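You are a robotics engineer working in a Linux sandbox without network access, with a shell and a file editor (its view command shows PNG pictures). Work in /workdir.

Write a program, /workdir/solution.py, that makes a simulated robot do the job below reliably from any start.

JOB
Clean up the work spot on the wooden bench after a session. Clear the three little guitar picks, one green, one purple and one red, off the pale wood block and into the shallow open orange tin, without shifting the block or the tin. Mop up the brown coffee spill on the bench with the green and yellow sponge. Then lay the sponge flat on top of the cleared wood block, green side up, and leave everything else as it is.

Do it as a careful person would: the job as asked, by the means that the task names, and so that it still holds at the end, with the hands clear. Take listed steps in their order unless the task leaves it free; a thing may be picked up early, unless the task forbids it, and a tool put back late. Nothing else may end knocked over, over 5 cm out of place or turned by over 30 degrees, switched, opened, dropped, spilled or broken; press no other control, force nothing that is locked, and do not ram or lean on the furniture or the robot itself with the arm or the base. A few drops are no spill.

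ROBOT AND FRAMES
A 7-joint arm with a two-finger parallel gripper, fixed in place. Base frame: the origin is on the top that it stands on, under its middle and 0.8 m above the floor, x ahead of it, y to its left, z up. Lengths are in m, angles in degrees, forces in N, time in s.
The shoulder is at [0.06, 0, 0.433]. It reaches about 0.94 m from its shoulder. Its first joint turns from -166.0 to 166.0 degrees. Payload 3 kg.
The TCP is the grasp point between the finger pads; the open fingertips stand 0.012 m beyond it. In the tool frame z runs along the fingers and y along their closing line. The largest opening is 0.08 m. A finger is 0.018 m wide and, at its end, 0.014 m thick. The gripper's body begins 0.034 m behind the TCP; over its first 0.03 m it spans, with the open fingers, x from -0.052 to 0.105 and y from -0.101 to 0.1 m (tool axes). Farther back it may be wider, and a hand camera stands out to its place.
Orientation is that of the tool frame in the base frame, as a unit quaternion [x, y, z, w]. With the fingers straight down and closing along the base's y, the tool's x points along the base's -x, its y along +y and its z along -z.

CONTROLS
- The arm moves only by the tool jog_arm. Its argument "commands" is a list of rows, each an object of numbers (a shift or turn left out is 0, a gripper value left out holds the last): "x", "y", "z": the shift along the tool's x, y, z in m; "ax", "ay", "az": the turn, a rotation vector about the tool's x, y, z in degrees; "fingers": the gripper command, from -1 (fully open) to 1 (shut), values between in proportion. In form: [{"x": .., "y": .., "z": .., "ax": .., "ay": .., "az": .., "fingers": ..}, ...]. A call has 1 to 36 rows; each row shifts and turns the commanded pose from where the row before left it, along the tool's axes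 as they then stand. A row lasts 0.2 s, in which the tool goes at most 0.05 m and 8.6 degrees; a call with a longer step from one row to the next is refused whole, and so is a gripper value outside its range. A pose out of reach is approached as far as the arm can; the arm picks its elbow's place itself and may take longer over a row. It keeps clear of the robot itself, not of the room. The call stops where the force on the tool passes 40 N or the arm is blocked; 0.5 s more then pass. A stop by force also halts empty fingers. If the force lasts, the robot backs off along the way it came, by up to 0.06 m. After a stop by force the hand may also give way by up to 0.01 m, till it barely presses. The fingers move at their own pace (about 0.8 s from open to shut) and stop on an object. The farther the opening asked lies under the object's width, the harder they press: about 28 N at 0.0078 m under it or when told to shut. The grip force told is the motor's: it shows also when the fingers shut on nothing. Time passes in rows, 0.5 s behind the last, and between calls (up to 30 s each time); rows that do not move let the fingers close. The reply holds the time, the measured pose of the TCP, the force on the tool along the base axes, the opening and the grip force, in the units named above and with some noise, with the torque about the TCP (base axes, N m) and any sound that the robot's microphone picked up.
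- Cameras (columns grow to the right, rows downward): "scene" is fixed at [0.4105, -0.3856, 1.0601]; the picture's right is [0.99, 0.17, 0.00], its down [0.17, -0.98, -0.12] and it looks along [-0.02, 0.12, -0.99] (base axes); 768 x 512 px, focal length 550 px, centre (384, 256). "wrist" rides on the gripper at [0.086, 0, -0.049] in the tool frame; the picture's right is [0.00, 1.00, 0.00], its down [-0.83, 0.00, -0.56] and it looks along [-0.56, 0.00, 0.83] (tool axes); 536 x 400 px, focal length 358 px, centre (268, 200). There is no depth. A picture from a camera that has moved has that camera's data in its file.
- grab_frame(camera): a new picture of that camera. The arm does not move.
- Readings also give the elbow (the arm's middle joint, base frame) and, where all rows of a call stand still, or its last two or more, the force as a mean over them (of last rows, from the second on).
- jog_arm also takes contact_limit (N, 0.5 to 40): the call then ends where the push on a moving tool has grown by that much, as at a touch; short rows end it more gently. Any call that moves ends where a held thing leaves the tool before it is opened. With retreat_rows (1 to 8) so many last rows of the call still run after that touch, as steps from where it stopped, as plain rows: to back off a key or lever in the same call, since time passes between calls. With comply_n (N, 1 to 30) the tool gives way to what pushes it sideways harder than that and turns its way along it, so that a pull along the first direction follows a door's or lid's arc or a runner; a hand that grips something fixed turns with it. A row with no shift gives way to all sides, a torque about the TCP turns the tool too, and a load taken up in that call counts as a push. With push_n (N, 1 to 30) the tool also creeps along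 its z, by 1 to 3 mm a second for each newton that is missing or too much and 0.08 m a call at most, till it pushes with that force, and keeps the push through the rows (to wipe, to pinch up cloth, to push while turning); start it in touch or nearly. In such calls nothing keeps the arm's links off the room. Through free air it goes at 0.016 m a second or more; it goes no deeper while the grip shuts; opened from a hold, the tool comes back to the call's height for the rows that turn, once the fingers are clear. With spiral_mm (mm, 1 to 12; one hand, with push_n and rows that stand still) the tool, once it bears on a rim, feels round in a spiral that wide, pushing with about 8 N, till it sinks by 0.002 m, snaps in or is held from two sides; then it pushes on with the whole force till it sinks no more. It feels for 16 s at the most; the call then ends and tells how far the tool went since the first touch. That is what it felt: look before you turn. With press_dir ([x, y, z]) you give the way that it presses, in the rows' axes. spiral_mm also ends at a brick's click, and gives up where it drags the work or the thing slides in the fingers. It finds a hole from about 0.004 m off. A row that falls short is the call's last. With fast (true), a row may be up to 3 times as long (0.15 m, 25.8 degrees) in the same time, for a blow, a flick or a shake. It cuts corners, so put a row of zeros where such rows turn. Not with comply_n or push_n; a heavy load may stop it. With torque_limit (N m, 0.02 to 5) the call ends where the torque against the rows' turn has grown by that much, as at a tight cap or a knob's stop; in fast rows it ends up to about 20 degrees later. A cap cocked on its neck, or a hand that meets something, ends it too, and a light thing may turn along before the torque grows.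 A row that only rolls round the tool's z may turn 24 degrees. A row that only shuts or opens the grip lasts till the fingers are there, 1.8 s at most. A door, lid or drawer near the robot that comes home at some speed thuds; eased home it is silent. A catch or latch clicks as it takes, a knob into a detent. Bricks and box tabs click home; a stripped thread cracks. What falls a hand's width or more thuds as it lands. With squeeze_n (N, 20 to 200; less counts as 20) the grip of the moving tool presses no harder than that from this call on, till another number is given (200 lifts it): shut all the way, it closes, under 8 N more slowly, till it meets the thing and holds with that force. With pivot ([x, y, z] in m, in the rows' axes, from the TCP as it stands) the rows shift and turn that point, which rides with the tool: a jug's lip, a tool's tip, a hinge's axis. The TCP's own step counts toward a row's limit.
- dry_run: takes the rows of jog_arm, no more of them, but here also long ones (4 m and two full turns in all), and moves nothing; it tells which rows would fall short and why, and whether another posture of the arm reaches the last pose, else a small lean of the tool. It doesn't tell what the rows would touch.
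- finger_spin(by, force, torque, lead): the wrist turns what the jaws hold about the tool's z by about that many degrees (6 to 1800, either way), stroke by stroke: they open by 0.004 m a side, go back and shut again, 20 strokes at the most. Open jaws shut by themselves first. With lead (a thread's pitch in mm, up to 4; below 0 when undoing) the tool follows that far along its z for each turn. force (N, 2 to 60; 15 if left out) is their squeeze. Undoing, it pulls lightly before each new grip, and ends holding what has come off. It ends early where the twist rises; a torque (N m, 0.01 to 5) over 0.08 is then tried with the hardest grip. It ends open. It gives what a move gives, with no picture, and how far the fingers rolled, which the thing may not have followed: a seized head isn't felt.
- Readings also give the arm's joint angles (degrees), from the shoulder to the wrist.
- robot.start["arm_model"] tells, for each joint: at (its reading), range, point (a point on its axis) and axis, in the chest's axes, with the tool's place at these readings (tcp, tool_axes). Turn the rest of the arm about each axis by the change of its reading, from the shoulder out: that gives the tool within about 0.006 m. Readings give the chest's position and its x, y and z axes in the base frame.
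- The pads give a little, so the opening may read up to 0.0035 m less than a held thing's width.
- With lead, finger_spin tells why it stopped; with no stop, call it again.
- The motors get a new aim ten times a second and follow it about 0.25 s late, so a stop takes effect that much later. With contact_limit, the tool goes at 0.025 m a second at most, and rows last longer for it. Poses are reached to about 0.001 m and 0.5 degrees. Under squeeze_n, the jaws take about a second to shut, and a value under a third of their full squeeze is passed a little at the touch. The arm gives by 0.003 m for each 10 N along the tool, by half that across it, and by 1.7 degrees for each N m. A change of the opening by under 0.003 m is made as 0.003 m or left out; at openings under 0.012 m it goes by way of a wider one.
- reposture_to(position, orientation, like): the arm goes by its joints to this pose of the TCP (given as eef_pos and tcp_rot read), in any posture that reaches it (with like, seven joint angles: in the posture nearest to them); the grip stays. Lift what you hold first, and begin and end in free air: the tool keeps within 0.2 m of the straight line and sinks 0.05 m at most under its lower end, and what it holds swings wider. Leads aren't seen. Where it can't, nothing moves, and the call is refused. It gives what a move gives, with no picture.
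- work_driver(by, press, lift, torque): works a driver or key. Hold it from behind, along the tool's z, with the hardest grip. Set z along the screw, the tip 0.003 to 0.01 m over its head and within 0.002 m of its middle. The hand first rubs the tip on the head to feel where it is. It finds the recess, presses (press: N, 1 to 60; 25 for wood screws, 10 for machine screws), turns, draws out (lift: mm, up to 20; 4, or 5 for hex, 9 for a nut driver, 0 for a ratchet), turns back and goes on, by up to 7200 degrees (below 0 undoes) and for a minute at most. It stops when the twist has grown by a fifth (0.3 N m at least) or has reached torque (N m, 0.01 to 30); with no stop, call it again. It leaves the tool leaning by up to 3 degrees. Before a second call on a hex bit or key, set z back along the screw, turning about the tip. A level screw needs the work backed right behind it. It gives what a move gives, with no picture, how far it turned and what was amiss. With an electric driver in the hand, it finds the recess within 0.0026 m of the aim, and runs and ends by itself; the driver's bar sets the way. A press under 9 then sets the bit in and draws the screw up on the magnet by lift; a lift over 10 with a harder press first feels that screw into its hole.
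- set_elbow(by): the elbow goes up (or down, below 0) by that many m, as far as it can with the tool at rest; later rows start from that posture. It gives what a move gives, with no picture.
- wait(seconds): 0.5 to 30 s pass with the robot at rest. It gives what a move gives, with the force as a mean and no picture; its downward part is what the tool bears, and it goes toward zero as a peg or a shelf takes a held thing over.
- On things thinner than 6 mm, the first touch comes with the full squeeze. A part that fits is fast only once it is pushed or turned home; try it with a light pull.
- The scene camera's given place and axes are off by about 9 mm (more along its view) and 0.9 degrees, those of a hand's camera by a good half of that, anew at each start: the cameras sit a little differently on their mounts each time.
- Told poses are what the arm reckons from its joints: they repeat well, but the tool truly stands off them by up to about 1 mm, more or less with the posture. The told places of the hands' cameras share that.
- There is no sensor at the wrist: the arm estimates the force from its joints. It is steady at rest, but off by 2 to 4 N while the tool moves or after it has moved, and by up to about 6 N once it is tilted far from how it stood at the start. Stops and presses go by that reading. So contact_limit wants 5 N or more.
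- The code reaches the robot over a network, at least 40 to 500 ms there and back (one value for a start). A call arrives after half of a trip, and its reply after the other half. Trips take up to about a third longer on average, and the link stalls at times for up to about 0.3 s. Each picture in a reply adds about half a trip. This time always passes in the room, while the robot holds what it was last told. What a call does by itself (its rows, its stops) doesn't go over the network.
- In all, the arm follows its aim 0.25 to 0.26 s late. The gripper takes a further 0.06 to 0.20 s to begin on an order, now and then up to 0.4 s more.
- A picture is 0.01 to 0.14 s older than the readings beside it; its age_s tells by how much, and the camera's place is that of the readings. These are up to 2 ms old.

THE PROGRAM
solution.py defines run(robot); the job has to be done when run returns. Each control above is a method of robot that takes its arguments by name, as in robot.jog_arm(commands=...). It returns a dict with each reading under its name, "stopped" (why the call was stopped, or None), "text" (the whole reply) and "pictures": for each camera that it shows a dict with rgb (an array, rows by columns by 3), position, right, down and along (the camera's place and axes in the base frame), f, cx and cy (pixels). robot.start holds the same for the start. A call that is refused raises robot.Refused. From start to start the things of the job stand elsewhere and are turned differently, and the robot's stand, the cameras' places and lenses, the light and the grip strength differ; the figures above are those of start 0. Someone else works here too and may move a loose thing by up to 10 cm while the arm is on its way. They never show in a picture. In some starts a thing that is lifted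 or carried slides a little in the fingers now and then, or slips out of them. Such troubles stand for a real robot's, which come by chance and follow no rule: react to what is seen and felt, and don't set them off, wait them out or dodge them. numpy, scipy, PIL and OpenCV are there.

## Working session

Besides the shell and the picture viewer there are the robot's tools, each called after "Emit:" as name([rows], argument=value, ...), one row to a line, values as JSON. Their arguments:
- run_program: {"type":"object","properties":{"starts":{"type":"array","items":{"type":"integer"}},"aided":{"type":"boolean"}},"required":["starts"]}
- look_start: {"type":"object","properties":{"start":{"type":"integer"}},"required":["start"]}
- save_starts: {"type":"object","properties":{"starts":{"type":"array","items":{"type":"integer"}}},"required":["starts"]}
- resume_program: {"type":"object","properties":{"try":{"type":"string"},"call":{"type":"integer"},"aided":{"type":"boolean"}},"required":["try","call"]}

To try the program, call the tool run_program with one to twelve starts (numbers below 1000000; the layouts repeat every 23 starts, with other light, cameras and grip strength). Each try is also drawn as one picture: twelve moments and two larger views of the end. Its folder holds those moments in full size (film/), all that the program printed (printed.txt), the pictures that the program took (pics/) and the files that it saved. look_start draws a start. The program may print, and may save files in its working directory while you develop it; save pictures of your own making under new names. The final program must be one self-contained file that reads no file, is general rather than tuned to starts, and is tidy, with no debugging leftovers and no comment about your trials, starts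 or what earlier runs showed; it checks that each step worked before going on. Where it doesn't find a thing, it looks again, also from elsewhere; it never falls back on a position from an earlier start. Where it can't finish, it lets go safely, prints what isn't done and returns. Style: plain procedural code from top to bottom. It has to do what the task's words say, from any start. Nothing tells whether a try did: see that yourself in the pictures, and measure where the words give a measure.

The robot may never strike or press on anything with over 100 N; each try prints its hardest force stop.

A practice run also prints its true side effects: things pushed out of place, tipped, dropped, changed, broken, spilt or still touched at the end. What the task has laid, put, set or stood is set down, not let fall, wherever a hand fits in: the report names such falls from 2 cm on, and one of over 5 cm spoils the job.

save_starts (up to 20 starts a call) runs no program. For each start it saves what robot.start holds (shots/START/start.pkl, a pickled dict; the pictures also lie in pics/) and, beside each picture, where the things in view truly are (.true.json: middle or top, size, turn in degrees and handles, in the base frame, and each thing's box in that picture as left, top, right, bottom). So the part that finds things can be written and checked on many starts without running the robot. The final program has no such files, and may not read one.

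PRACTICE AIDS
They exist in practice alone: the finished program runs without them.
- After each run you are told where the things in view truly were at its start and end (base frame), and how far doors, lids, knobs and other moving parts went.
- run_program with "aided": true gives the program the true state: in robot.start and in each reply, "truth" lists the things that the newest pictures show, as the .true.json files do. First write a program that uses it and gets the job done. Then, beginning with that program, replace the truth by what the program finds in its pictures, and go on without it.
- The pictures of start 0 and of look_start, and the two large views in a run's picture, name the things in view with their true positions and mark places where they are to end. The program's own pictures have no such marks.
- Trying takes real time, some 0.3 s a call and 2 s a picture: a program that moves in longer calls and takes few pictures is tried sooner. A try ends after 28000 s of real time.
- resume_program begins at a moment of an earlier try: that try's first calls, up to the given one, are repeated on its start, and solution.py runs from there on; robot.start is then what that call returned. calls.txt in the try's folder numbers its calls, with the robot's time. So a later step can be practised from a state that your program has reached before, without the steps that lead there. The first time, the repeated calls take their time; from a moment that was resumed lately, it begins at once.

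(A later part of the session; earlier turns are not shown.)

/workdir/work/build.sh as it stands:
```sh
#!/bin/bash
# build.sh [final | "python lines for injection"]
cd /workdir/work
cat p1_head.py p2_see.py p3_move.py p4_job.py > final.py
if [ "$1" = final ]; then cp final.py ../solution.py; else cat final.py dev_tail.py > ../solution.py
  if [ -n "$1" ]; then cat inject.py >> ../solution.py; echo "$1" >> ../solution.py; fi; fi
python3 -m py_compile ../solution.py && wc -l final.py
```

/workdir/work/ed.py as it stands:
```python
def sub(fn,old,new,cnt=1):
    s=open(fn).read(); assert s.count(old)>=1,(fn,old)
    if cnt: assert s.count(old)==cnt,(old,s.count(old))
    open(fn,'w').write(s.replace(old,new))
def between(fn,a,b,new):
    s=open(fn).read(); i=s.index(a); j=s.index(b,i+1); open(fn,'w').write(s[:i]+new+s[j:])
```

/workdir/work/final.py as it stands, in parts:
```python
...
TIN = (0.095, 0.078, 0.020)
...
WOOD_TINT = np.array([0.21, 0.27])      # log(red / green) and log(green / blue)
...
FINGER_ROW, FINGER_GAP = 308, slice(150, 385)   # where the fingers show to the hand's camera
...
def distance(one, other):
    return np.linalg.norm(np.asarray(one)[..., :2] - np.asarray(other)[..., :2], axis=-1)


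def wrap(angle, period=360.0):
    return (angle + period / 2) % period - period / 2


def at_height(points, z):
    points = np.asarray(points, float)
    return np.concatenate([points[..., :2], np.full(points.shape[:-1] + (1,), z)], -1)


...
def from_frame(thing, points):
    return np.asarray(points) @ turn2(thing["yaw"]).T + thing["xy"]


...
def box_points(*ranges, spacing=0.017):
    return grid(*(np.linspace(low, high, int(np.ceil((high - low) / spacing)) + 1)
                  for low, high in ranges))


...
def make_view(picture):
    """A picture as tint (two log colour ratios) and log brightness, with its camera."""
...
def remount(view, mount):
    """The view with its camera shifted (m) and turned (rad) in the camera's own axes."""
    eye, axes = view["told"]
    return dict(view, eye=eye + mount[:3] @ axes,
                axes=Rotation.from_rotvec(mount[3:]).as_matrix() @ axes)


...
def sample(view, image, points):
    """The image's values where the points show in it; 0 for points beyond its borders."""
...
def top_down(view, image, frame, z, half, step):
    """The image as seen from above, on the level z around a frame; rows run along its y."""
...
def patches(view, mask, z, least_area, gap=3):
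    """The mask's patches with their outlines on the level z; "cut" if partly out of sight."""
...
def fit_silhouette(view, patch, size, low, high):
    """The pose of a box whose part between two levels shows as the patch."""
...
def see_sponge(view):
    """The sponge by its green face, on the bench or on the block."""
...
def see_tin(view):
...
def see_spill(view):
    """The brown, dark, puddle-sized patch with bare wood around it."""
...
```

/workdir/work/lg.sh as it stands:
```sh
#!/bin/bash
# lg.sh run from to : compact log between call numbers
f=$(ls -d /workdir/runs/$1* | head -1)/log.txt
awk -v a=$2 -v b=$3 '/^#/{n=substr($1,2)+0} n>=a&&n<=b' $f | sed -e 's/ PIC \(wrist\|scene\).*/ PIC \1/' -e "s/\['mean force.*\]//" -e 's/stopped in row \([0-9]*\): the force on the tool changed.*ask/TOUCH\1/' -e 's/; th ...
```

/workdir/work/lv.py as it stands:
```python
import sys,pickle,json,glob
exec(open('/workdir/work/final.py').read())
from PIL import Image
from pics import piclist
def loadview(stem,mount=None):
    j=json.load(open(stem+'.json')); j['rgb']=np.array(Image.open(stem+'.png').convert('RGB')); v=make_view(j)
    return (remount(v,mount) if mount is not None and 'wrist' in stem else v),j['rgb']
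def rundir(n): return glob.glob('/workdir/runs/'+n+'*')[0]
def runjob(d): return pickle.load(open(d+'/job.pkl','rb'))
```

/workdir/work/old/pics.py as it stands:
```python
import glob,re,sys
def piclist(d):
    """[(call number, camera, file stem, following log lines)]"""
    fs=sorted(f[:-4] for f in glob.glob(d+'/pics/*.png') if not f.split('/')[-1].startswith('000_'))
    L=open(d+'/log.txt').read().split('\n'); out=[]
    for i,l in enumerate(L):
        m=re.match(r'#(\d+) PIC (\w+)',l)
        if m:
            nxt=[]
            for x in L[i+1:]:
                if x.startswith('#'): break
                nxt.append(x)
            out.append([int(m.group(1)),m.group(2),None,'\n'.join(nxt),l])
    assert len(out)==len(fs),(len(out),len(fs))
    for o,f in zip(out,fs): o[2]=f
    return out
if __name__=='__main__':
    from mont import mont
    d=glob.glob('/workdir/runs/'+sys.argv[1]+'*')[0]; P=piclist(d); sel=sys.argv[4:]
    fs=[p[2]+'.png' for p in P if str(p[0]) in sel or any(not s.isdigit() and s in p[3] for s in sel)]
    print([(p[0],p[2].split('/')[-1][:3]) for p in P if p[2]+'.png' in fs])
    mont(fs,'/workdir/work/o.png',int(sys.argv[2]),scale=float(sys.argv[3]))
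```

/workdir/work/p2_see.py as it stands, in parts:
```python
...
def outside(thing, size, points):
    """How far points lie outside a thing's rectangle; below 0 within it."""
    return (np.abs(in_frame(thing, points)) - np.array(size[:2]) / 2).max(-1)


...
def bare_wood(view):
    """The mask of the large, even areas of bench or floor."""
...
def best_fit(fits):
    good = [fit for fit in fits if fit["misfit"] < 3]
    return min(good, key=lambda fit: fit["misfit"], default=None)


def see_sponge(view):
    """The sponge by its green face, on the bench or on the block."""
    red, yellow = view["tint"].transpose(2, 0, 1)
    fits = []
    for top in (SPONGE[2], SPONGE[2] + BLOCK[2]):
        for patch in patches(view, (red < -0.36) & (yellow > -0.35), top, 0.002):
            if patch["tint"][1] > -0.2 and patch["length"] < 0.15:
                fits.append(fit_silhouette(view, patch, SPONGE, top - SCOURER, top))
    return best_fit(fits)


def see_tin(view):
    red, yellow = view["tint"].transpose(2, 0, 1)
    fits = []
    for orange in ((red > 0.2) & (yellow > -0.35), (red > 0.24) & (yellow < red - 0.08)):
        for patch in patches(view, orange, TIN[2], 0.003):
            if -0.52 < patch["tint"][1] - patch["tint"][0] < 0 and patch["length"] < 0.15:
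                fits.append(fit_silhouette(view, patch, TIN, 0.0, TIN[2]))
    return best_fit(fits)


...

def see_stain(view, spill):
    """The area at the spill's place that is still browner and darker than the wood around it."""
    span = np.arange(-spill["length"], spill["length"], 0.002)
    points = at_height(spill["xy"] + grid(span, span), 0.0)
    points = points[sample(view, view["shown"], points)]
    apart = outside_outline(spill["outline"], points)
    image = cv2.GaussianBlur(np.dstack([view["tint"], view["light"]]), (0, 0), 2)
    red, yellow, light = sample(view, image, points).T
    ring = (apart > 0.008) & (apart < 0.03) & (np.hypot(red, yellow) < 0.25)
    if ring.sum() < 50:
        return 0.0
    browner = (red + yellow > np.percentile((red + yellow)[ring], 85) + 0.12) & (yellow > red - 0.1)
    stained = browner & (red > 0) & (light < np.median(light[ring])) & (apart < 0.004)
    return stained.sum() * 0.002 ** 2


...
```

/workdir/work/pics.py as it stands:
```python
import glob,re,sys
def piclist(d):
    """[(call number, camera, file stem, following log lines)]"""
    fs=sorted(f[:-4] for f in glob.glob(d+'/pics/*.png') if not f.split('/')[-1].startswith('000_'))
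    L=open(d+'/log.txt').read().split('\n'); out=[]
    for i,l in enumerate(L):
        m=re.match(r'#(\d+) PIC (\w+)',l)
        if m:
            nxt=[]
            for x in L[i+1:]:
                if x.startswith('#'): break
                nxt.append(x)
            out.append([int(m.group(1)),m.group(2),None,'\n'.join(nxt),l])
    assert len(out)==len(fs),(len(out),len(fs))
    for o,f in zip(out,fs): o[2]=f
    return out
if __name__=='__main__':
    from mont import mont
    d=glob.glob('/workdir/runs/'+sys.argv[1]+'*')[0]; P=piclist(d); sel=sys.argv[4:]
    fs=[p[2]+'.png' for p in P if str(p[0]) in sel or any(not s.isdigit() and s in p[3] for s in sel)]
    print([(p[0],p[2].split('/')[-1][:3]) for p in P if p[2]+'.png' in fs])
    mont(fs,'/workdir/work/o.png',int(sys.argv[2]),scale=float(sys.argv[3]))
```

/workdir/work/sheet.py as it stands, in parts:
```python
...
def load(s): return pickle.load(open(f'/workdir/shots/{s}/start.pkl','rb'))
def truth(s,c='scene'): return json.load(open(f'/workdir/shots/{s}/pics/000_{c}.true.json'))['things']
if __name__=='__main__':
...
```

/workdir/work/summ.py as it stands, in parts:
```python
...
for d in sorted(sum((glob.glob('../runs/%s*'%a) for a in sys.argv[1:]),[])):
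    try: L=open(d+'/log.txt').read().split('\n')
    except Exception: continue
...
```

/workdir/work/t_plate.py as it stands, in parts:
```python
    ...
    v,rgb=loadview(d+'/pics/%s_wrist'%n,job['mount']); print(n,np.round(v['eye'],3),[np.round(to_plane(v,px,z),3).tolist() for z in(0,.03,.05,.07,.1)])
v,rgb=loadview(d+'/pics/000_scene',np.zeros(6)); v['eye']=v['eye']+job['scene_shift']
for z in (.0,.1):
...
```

```bash
cd /workdir/work; nproc; cat > corp.py <<'E'
"""corpus of pictures with truth: items = dict(stem,cam,start,mount,op,T,tag,log)"""
exec(open('/workdir/work/lv.py').read())
import ast,os
from multiprocessing import Pool
cv2.setNumThreads(1)
def items(runs=('016','017','018','019','021','022'),shots=True):
    out=[]
    if shots:
      for d in sorted(glob.glob('/workdir/shots/*')):
        for cam in('scene','wrist'):
            s=d+'/pics/000_'+cam; T=json.load(open(s+'.true.json'))['things']
            out.append(dict(stem=s,cam=cam,start=int(d.split('/')[-1]),mount=None,op=.08,T=[(t['name'][:6],t['centre'],t.get('yaw')) for t in T],tag=d.split('/')[-1]+cam[0],log='',full=T))
    for r in runs:
      for d in sorted(glob.glob('/workdir/runs/%s*'%r)):
        if not os.path.exists(d+'/job.pkl'): continue
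        job=runjob(d); L=open(d+'/log.txt').read(); ops={int(a):float(b) for a,b in re.findall(r'^#(\d+) .* op ([\d.]+) ',L,re.M)}
        wiped=re.search(r'>> wipe\n#(\d+)',L)
        for n,cam,stem,nxt,l in piclist(d):
            k=[c for c in ops if c<n]
            out.append(dict(stem=stem,cam=cam,start=int(d.split('start')[1]),mount=job['mount'],op=ops[max(k)] if k else .08,T=ast.literal_eval(l[l.index('['):]),tag='%s#%d'%(d.split('/')[-1].replace('start',''),n),log=nxt,wiped=bool(wiped and n>int(wiped.group(1)))))
    return out
def view_of(it,fx=None):
    j=json.load(open(it['stem']+'.json')); j['rgb']=np.array(Image.open(it['stem']+'.png').convert('RGB'))
    if fx: j['rgb']=fx(j['rgb'])
    v=make_view(j); v['rgb']=j['rgb']
    if it['cam']=='wrist':
        if it['mount'] is not None: v=remount(v,it['mount'])
        top=FINGER_ROW if it['op']>.07 else 265 if it['op']<.033 else 180
        v['shown'][top:]=False
        if it['op']>.07: v['shown'][top:,FINGER_GAP]=True
    return v
def tr(it,name):
    t=[t for t in it['T'] if t[0]==name[:6]]; return t[0] if t else None
def pmap(f,its):
    with Pool(os.cpu_count()) as p: return p.map(f,its,chunksize=8)
def crops(rows,cols=8,half=.08,px=160):
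    """rows: (item, xy, z, text)"""
    tiles=[]
    for it,xy,z,text in rows:
        v=view_of(it); im=top_down(v,v['rgb'],{'xy':np.array(xy[:2]),'yaw':0},z,half,2*half/(px-1))[:px,:px]
        im=np.uint8(np.clip(im*120/max(np.median(im),30),0,255))[...,::-1].copy(); im=cv2.resize(im,(px,px))
        cv2.putText(im,it['tag'],(2,11),0,.38,(0,255,255)); cv2.putText(im,text,(2,px-4),0,.36,(255,255,255)); tiles.append(im)
    while len(tiles)%cols: tiles.append(tiles[0]*0)
    cv2.imwrite('/workdir/work/o.png',np.vstack([np.hstack(tiles[i:i+cols]) for i in range(0,len(tiles),cols)]))
E
cat > t_c1.py <<'E'
exec(open('corp.py').read())
def f(it):
    v=view_of(it); red,yellow=v['tint'].transpose(2,0,1); C=[]
    for k,orange in enumerate(((red > 0.2) & (yellow > -0.35), (red > 0.24) & (yellow < red - 0.08))):
        for p in patches(v,orange,TIN[2],.003):
            if p['length']<.15: C.append(dict(fit_silhouette(v,p,TIN,0,TIN[2]),tint=p['tint'],k=k))
    t=tr(it,'orange'); vis=None
    if t:
        th={'xy':np.array(t[1][:2]),'yaw':t[2]+90}; vis=sample(v,v['shown'],at_height(from_frame(th,box_points((-.047,.047),(-.039,.039),spacing=.008)),.02)).mean()
    s=see_spill(v); s=s and {k:s[k] for k in('xy','length','tint','cut','area')}
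    return dict(C=C,vis=vis,spill=s,sponge=see_sponge(v),tin=see_tin(v))
I=items(); print(len(I)); R=pmap(f,I); pickle.dump((I,R),open('c1.pkl','wb'))
E
time python3 t_c1.py
```

```text
2
2076
real	2m29.085s
user	4m37.549s
sys	0m13.595s
```

```bash
cd /workdir/work; cat > t_c2.py <<'E'
exec(open('corp.py').read())
import matplotlib; matplotlib.use('Agg'); import matplotlib.pyplot as plt
E
python3 -c "import matplotlib" 2>&1 | tail -1; python3 - <<'E'
exec(open('corp.py').read())
I,R=pickle.load(open('c1.pkl','rb'))
im=np.full((700,900,3),255,np.uint8); P=lambda t:(int(t[0]*600+100),int(450-t[1]*500))
for x in np.arange(0,1.3,.1): cv2.line(im,P((x,-.5)),P((x,.9)),(225,225,225)); cv2.putText(im,'%.1f'%x,P((x,-.47)),0,.4,(0,0,0))
for y in np.arange(-.5,.9,.1): cv2.line(im,P((0,y)),P((1.3,y)),(225,225,225)); cv2.putText(im,'%.1f'%y,P((-.1,y)),0,.4,(0,0,0))
miss=[];false=[]
for it,r in zip(I,R):
    t=tr(it,'orange')
    for c in r['C']:
        good=t is not None and distance(c['xy'],t[1])<.035
        if c['misfit']<3:
            cv2.circle(im,P(c['tint']),2,(0,140,0) if good else (0,0,255) if not c['cut'] else (255,0,255),-1)
    if r['spill']: cv2.circle(im,P(r['spill']['tint']),3,(200,100,0),1)
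    ok=r['tin'] is not None and t is not None and distance(r['tin']['xy'],t[1])<.035
    if r['tin'] is not None and not ok: false.append((it,r['tin']['xy'],.02,'m%.1f %s'%(r['tin']['misfit'],'cut'*r['tin']['cut'])))
    if not ok and t and r['vis']>.95 and it['op']!=.05 and (it['cam']=='wrist' and 'see_tin' in it['log'] or 'full' in it):
        c=min([c for c in r['C'] if distance(c['xy'],t[1])<.035],key=lambda c:c['misfit'],default=None)
        miss.append((it,t[1],.02,c and 'm%.1f %.2f %.2f'%(c['misfit'],*c['tint']) or '-'))
cv2.line(im,P((0,0)),P((.9,.9)),(0,0,0)); cv2.line(im,P((.1,-.42)),P((1.3,.78)),(0,0,0))
print(len(miss),len(false)); crops(miss[:64],cols=10,px=130); cv2.imwrite('o2.png',im); os.rename('o.png','o3.png'); crops(false[:40],cols=10,px=130)
E
```

```text
ModuleNotFoundError: No module named 'matplotlib'
24 16
```

View /workdir/work/o2.png

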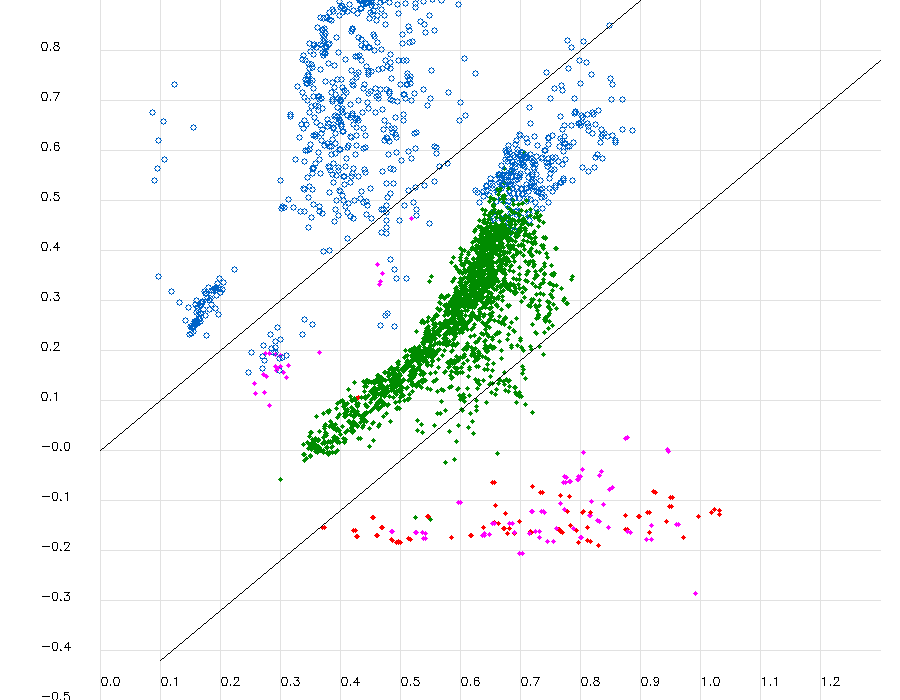

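View /workdir/work/o3.png

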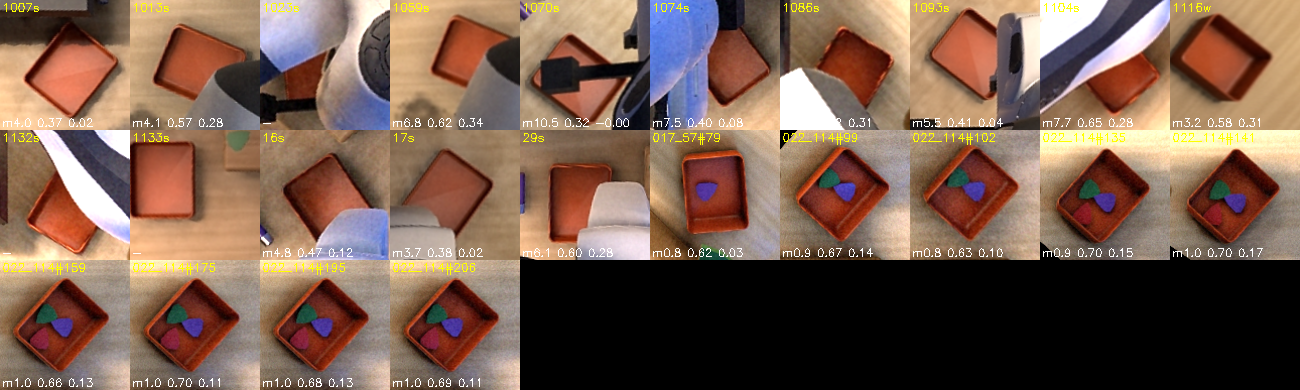

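View /workdir/work/o.png

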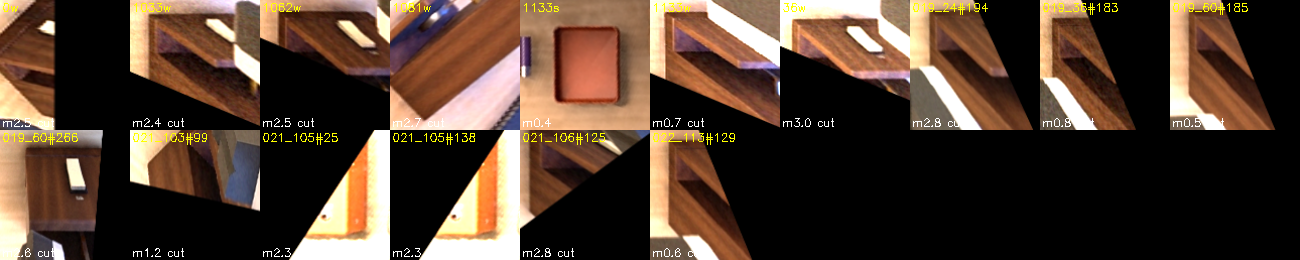

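```bash
cd /workdir/work; python3 - <<'E'
exec(open('corp.py').read())
I,R=pickle.load(open('c1.pkl','rb'))
S={}
for it,r in zip(I,R):
    s=r['spill']
    if s and not s['cut'] and s['tint'][1]>max(.4,s['tint'][0]): S.setdefault(it['start']%23,[]).append((*s['xy'],s['length']))
S={k:np.median(v,0) for k,v in S.items()}; pickle.dump(S,open('spillpos.pkl','wb')); print(len(S),sorted(int(v[2]*1000) for v in S.values()))
miss=[];false=[];T=[]
for it,r in zip(I,R):
    if it.get('wiped'): continue
    s=r['spill']; t=S[it['start']%23]; ok=s and distance(s['xy'],t)<.045
    if ok: T.append((*s['tint'],s['length'],s['area'],s['cut']))
    if s and not ok and not(tr(it,'orange') and distance(s['xy'],tr(it,'orange')[1])<.07) and s['tint'][1]>.33: false.append((it,s['xy'],0,'%.2f %.2f %s'%(*s['tint'],'cut'*s['cut'])))
    if not ok and (it['cam']=='scene' and 'full' in it or 'see_spill' in it['log'] and it['cam']=='wrist'): miss.append((it,t,0,s and 'other %.2f %.2f'%tuple(s['tint']) or '-'))
T=np.array(T); print(len(T),np.percentile(T[:,1]-T[:,0],[0,.5,2,10,50]).round(2),np.percentile(T[:,1],[0,.5,2,10,50]).round(2),np.percentile(T[:,0],[0,.5,2,50,98,100]).round(2))
print(len(miss),len(false)); 
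sp=[]
for it,r in zip(I,R):
    t=tr(it,'sponge'); s=r['sponge']; ok=s and t and distance(s['xy'],t[1])<.045
    if not ok and t and (it['cam']=='scene' and 'full' in it or 'see_sponge' in it['log'] and it['cam']=='wrist'): sp.append((it,t[1],.03,'SPONGE miss'))
    elif s and not ok and not (.033<it['op']<.07): sp.append((it,s['xy'],.03,'SP false %.1f %s'%(s['misfit'],'cut'*s['cut'])))
print(len(sp)); crops(miss[:60]+false[:20]+sp[:30],cols=11,px=120)
E
```

```text
23 [77, 78, 80, 80, 80, 80, 80, 80, 81, 81, 82, 83, 83, 83, 83, 84, 84, 84, 84, 84, 85, 85, 85]
506 [-0.24 -0.21 -0.04  0.07  0.29] [0.25 0.27 0.42 0.5  0.71] [0.3  0.31 0.33 0.43 0.57 0.63]
12 10
24
```

View /workdir/work/o.png

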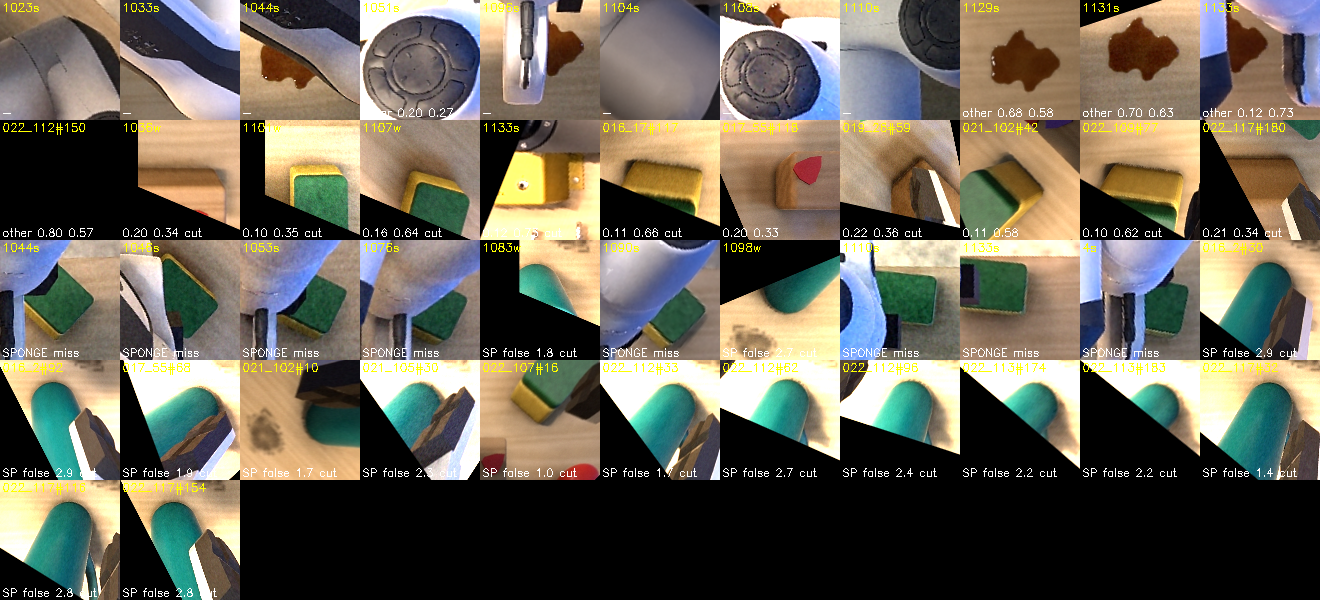

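```bash
cd /workdir/work; python3 - <<'E'
exec(open('corp.py').read())
I,R=pickle.load(open('c1.pkl','rb'))
def f(a):
    it,r=a; v=view_of(it); red,yellow=v['tint'].transpose(2,0,1); t=tr(it,'sponge'); s=r['sponge']
    P=[p for p in patches(v,(red<-.36)&(yellow>-.35),s['z']+.032,.002) if distance(p['xy'],s['xy'])<.05]
    return (*max(P,key=lambda p:p['area'])['tint'],bool(t and distance(s['xy'],t[1])<.08),s['cut']) if P else (0,0,-1,0)
A=np.array(pmap(f,[(it,r) for k,(it,r) in enumerate(zip(I,R)) if r['sponge'] and not .033<it['op']<.07 and ('full' in it or k%2==0 or not tr(it,'sponge') or distance(r['sponge']['xy'],tr(it,'sponge')[1])>.08)]))
for g in (1,0):
    Q=A[A[:,2]==g]; print(g,len(Q),'red',np.percentile(Q[:,0],[0,1,10,50,90,99,100]).round(2),'yel',np.percentile(Q[:,1],[0,1,10,50,90,99,100]).round(2))
print(A[A[:,2]==0][:,:2].round(2).tolist())
def g(it):
    rgb=np.float32(Image.open(it['stem']+'.png').convert('RGB')); rgb=rgb[:300] if it['cam']=='wrist' else rgb
    logs=np.log(cv2.GaussianBlur(rgb,(0,0),.9)+4); tint=np.dstack([logs[...,0]-logs[...,1],logs[...,1]-logs[...,2]]); light=logs.mean(2)
    w=(np.linalg.norm(tint-WOOD_TINT,axis=2)<.17)&(light>3)
    if w.mean()<.05: return [np.nan]*4+[w.mean()]
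    n=np.log(rgb+4); n=n-cv2.GaussianBlur(n,(0,0),1.2); 
    return [*np.median(tint[w],0),np.exp(np.median(light[w])),np.median(np.abs(n[w]))*100,w.mean()]
J=[it for it in I if 'full' in it]; G=np.array(pmap(g,J)); pickle.dump((J,G),open('cams.pkl','wb'))
for cam in('scene','wrist'):
    k=[i for i,it in enumerate(J) if it['cam']==cam and not np.isnan(G[i,0])]; print(cam,len(k))
    for c,n in enumerate(('r','y','light','noise')):
        o=sorted(k,key=lambda i:G[i,c]); print('  ',n,' '.join('%d:%.2f'%(J[i]['start'],G[i,c]) for i in o[:5]),'| med %.2f |'%np.median(G[k,c]),' '.join('%d:%.2f'%(J[i]['start'],G[i,c]) for i in o[-5:]))
E
```

```text
1 404 red [-1.03 -0.97 -0.88 -0.75 -0.54 -0.46 -0.42] yel [-0.11 -0.09 -0.    0.11  0.22  0.31  0.34]
0 16 red [-1.4  -1.4  -1.35 -1.1  -0.98 -0.57 -0.5 ] yel [-0.2  -0.2  -0.2  -0.17 -0.15 -0.02 -0.  ]
[[-1.0, -0.15000000596046448], [-1.0800000429153442, -0.17000000178813934], [-1.2999999523162842, -0.18000000715255737], [-1.399999976158142, -0.17000000178813934], [-0.9700000286102295, -0.1899999976158142], [-1.1399999856948853, -0.1599999964237213], [-1.0499999523162842, -0.1599999964237213], [-0.5, -0.0], [-1.1100000143051147, -0.20000000298023224], [-1.090000033378601, -0.20000000298023224], [-1.1100000143051147, -0.1899999976158142], [-1.0, -0.17000000178813934], [-1.0, -0.1599999964237213], [-1.2799999713897705, -0.18000000715255737], [-1.25, -0.20000000298023224], [-1.399999976158142, -0.17000000178813934]]
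scene 180
   r 1056:0.10 1087:0.11 1034:0.11 9:0.11 1:0.11 | med 0.18 | 25:0.23 1085:0.23 1132:0.23 1105:0.23 34:0.24
   y 29:0.17 20:0.17 1059:0.18 1090:0.18 1085:0.18 | med 0.23 | 1037:0.29 1001:0.29 1121:0.30 1093:0.30 1139:0.32
   light 1115:52.55 1063:53.28 1089:54.45 1044:55.81 1005:56.12 | med 72.90 | 1082:99.71 1047:105.25 1052:106.81 1029:110.72 1124:143.70
   noise 1047:0.61 1001:0.67 12:0.68 1061:0.70 1124:0.73 | med 1.23 | 1053:2.21 1049:2.29 1128:2.31 1127:2.44 1004:2.50
wrist 180
   r 1121:0.09 1084:0.09 35:0.10 3:0.10 1132:0.11 | med 0.18 | 1082:0.24 1014:0.25 1065:0.25 1081:0.25 23:0.26
   y 1040:0.14 1107:0.15 21:0.15 1132:0.16 1069:0.16 | med 0.22 | 1111:0.32 1088:0.32 1073:0.32 1137:0.33 1139:0.34
   light 1107:55.77 1101:57.13 2:57.28 1017:57.86 1077:58.48 | med 77.17 | 17:114.10 1112:117.27 1052:118.43 1093:118.82 1047:149.56
   noise 1064:0.54 1068:0.54 1093:0.57 1123:0.60 33:0.60 | med 1.06 | 1025:1.96 1103:1.99 35:2.00 1071:2.11 1101:2.44
```

```bash
cd /workdir/work; python3 - <<'E'
from ed import sub,between
f='p2_see.py'
sub(f,'''            if patch["tint"][1] > -0.2 and patch["length"] < 0.15:
''','''            teal = patch["tint"][1] < max(-0.2, -0.6 - patch["tint"][0] / 2)
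            if not teal and patch["length"] < 0.15:
''')
between(f,'def see_tin(view):','def see_stain(','''def is_orange(red, yellow):
    """Whether a tint is neither red nor brown; sheen and shade change the tin's a good deal."""
    return max(-0.07, red - 0.73) < yellow < (red if red > 0.55 else red - 0.2)


def see_tin(view):
    red, yellow = view["tint"].transpose(2, 0, 1)
    fits = []
    for reddish in ((red > 0.2) & (yellow > -0.35), (red > 0.24) & (yellow < red - 0.08)):
        for patch in patches(view, reddish, TIN[2], 0.003):
            if is_orange(*patch["tint"]) and patch["length"] < 0.15:
                fits.append(fit_silhouette(view, patch, TIN, 0.0, TIN[2]))
    return best_fit(fits)


def see_spill(view):
    """The brown, dark, puddle-sized patch with bare wood around it."""
    red, yellow = view["tint"].transpose(2, 0, 1)
    brown = (red > 0.08) & (yellow > 0.1) & (red + yellow > 0.33)
    brown &= (yellow > red - 0.15) | (view["light"] < 2.9)
    bare, tin = bare_wood(view), see_tin(view)
    best, best_score = None, 0.0
    for patch in patches(view, brown, 0.0, 0.001, gap=9):
        redness, yellowness = patch["tint"]
        if (not 0.24 < redness < 0.66 or yellowness < max(redness - 0.26, 0.66 - redness)
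                or patch["length"] > 0.13 or tin is not None and outside(tin, TIN, patch["xy"]) < 0):
            continue
        spokes = patch["outline"] - patch["xy"]
        spokes *= 1 + 0.016 / np.linalg.norm(spokes, axis=1, keepdims=True).clip(0.005)
        ring = at_height(patch["xy"] + spokes, 0.0)
        ring = ring[sample(view, view["shown"], ring)]
        if len(ring) < 20:
            continue
        around = np.mean(sample(view, bare, ring))
        darker = (np.median(sample(view, view["light"], ring))
                  - np.median(sample(view, view["light"], at_height(patch["outline"], 0.0))))
        if around > 0.55 and darker > 0.2 and around * patch["area"] > best_score:
            hull = cv2.convexHull(np.float32(patch["outline"]))[:, 0].astype(float)
            best, best_score = dict(patch, outline=hull, z=0.0), around * patch["area"]
    return best


''')
E
./build.sh; cat > t_c2.py <<'E'
exec(open('corp.py').read())
I,R=pickle.load(open('c1.pkl','rb')); S=pickle.load(open('spillpos.pkl','rb'))
miss=[];false=[]; T=[]
for it,r in zip(I,R):
    t=tr(it,'orange'); ok=r['tin'] is not None and t is not None and distance(r['tin']['xy'],t[1])<.05
    if r['tin'] is not None and not ok: false.append((it,r['tin']['xy'],.02,'TIN f m%.1f %s'%(r['tin']['misfit'],'cut'*r['tin']['cut'])))
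    if not ok and t and r['vis']>.6 and it['cam']=='wrist' and ('see_tin' in it['log'] or r['vis']>.98 and it['op']>.07): miss.append((it,t[1],.02,'TIN miss '+' '.join('%.1f'%c['misfit'] for c in r['C'] if distance(c['xy'],t[1])<.04)))
    if it.get('wiped'): continue
    s=r['spill']; t=S[it['start']%23]; ok=s and distance(s['xy'],t)<.05
    if ok: T.append(s['tint'])
    if s and not ok: false.append((it,s['xy'],0,'SPL f %.2f %.2f %s'%(*s['tint'],'cut'*s['cut'])))
    if not ok and (it['cam']=='scene' and 'full' in it or 'see_spill' in it['log'] and it['cam']=='wrist'): miss.append((it,t,0,'SPL miss'))
    t=tr(it,'sponge'); s=r['sponge']; ok=s and t and distance(s['xy'],t[1])<.08
    if not ok and t and 'see_sponge' in it['log'] and it['cam']=='wrist': miss.append((it,t[1],.03,'SPONGE miss'))
    elif s and not ok and not (.033<it['op']<.07): false.append((it,s['xy'],.03,'SP f %.1f %s'%(s['misfit'],'cut'*s['cut'])))
print(len(miss),len(false),len(T)); crops(miss[:44]+false[:44],cols=11,px=120)
E
python3 t_c1.py; python3 t_c2.py
```

```text
1569 final.py
2076
26 7 534
```

View /workdir/work/o.png

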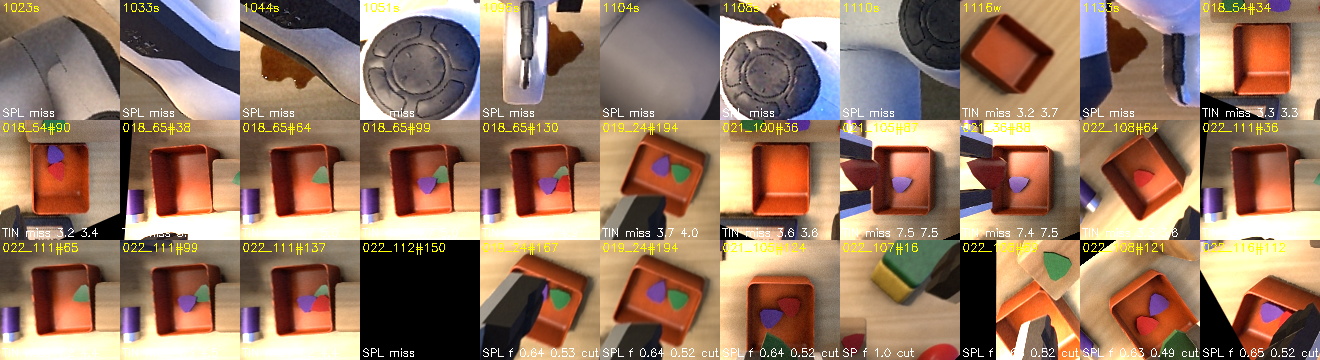

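```bash
cd /workdir/work; python3 - <<'E'
exec(open('corp.py').read())
I,R=pickle.load(open('c1.pkl','rb')); E=[]
for it,r in zip(I,R):
    t=tr(it,'orange'); s=r['tin']
    if t and s and it['cam']=='wrist' and 'see_tin' in it['log'] and 'INJ' not in it['log']: E.append((distance(s['xy'],t[1])*1000,abs(wrap(s['yaw']-t[2]-90,180)),s['misfit'],s['cut'],it['tag']))
print(len(E),np.percentile([e[0] for e in E],[50,90,99]).round(1))
for e in sorted(E,key=lambda e:-e[0]-e[1]/2)[:14]: print('%.1f mm %.0f deg m%.1f %s %s'%e)
E
grep -c . ../runs/022_start111/log.txt; ./lg.sh 022_start111 50 58 150
```

```text
612 [1.3 2.2 3.3]
4.5 mm 0 deg m0.3 True 017_52#125
4.5 mm 0 deg m0.6 True 022_112#87
4.0 mm 1 deg m0.8 True 022_110#90
3.6 mm 0 deg m0.9 True 022_110#58
3.3 mm 1 deg m0.9 True 016_2#119
3.5 mm 0 deg m1.5 False 022_114#191
3.1 mm 1 deg m1.0 False 022_114#195
3.2 mm 1 deg m0.7 True 022_118#125
3.1 mm 1 deg m0.8 False 022_114#102
3.1 mm 1 deg m1.0 True 016_2#54
3.0 mm 1 deg m0.9 True 022_108#51
3.3 mm 1 deg m0.9 False 022_114#138
3.2 mm 1 deg m1.0 False 022_114#159
1.5 mm 4 deg m2.7 True 022_111#125
309
#50 PIC wrist
  = see_tin  -> {xy:[0.284,0.1239],yaw:85.23,z:0,mf:1.039}
  = plan_release  -> [0.2973,0.1157,0.0183,355.2269,0.0,0.0]
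#51 repo 0  t61.5 [0.3438,0.1385,0.1896] y-5 p-0 F [0.6,0.7,1.4] op 0.0234 g 16.6 q [19,-3,8,171,3,13,-151]   
#52 4  t62.9 [0.2996,0.1162,0.0781] y-5 p0 F [0.4,1.3,0.3] op 0.0234 g 17.0 q [34,28,-11,170,-15,-19,-137]   
#53 PIC wrist
  = see_tin  -> None
#54 1  t63.9 [0.2972,0.1157,0.0435] y-5 p-0 F [-0.2,0.2,0.3] op 0.0234 g 16.5 q [32,38,-8,166,-12,-24,-139]   
#55 6  cont t65.6 [0.2975,0.1157,0.0182] y-5 p-0 F [-1.2,-1.4,0.9] op 0.0234 g 17.0 q [32,44,-8,163,-12,-28,-138]   
#56 1  t66.6 [0.2974,0.1156,0.0182] y-5 p-0 F [-1.2,-1.3,0.9] op 0.0324 g 0.0 q [32,44,-8,163,-12,-28,-138]   
#57 1  t67.3 [0.2967,0.1153,0.0426] y-5 p-0 F [0.5,-0.1,0.2] op 0.0324 g 0.2 q [32,38,-8,166,-12,-24,-138]   
#58 2  t68.3 [0.2979,0.1161,0.0785] y-5 p-0 F [-0.2,0.7,-0.2] op 0.0324 g 0.1 q [32,28,-9,171,-14,-19,-138]   
```

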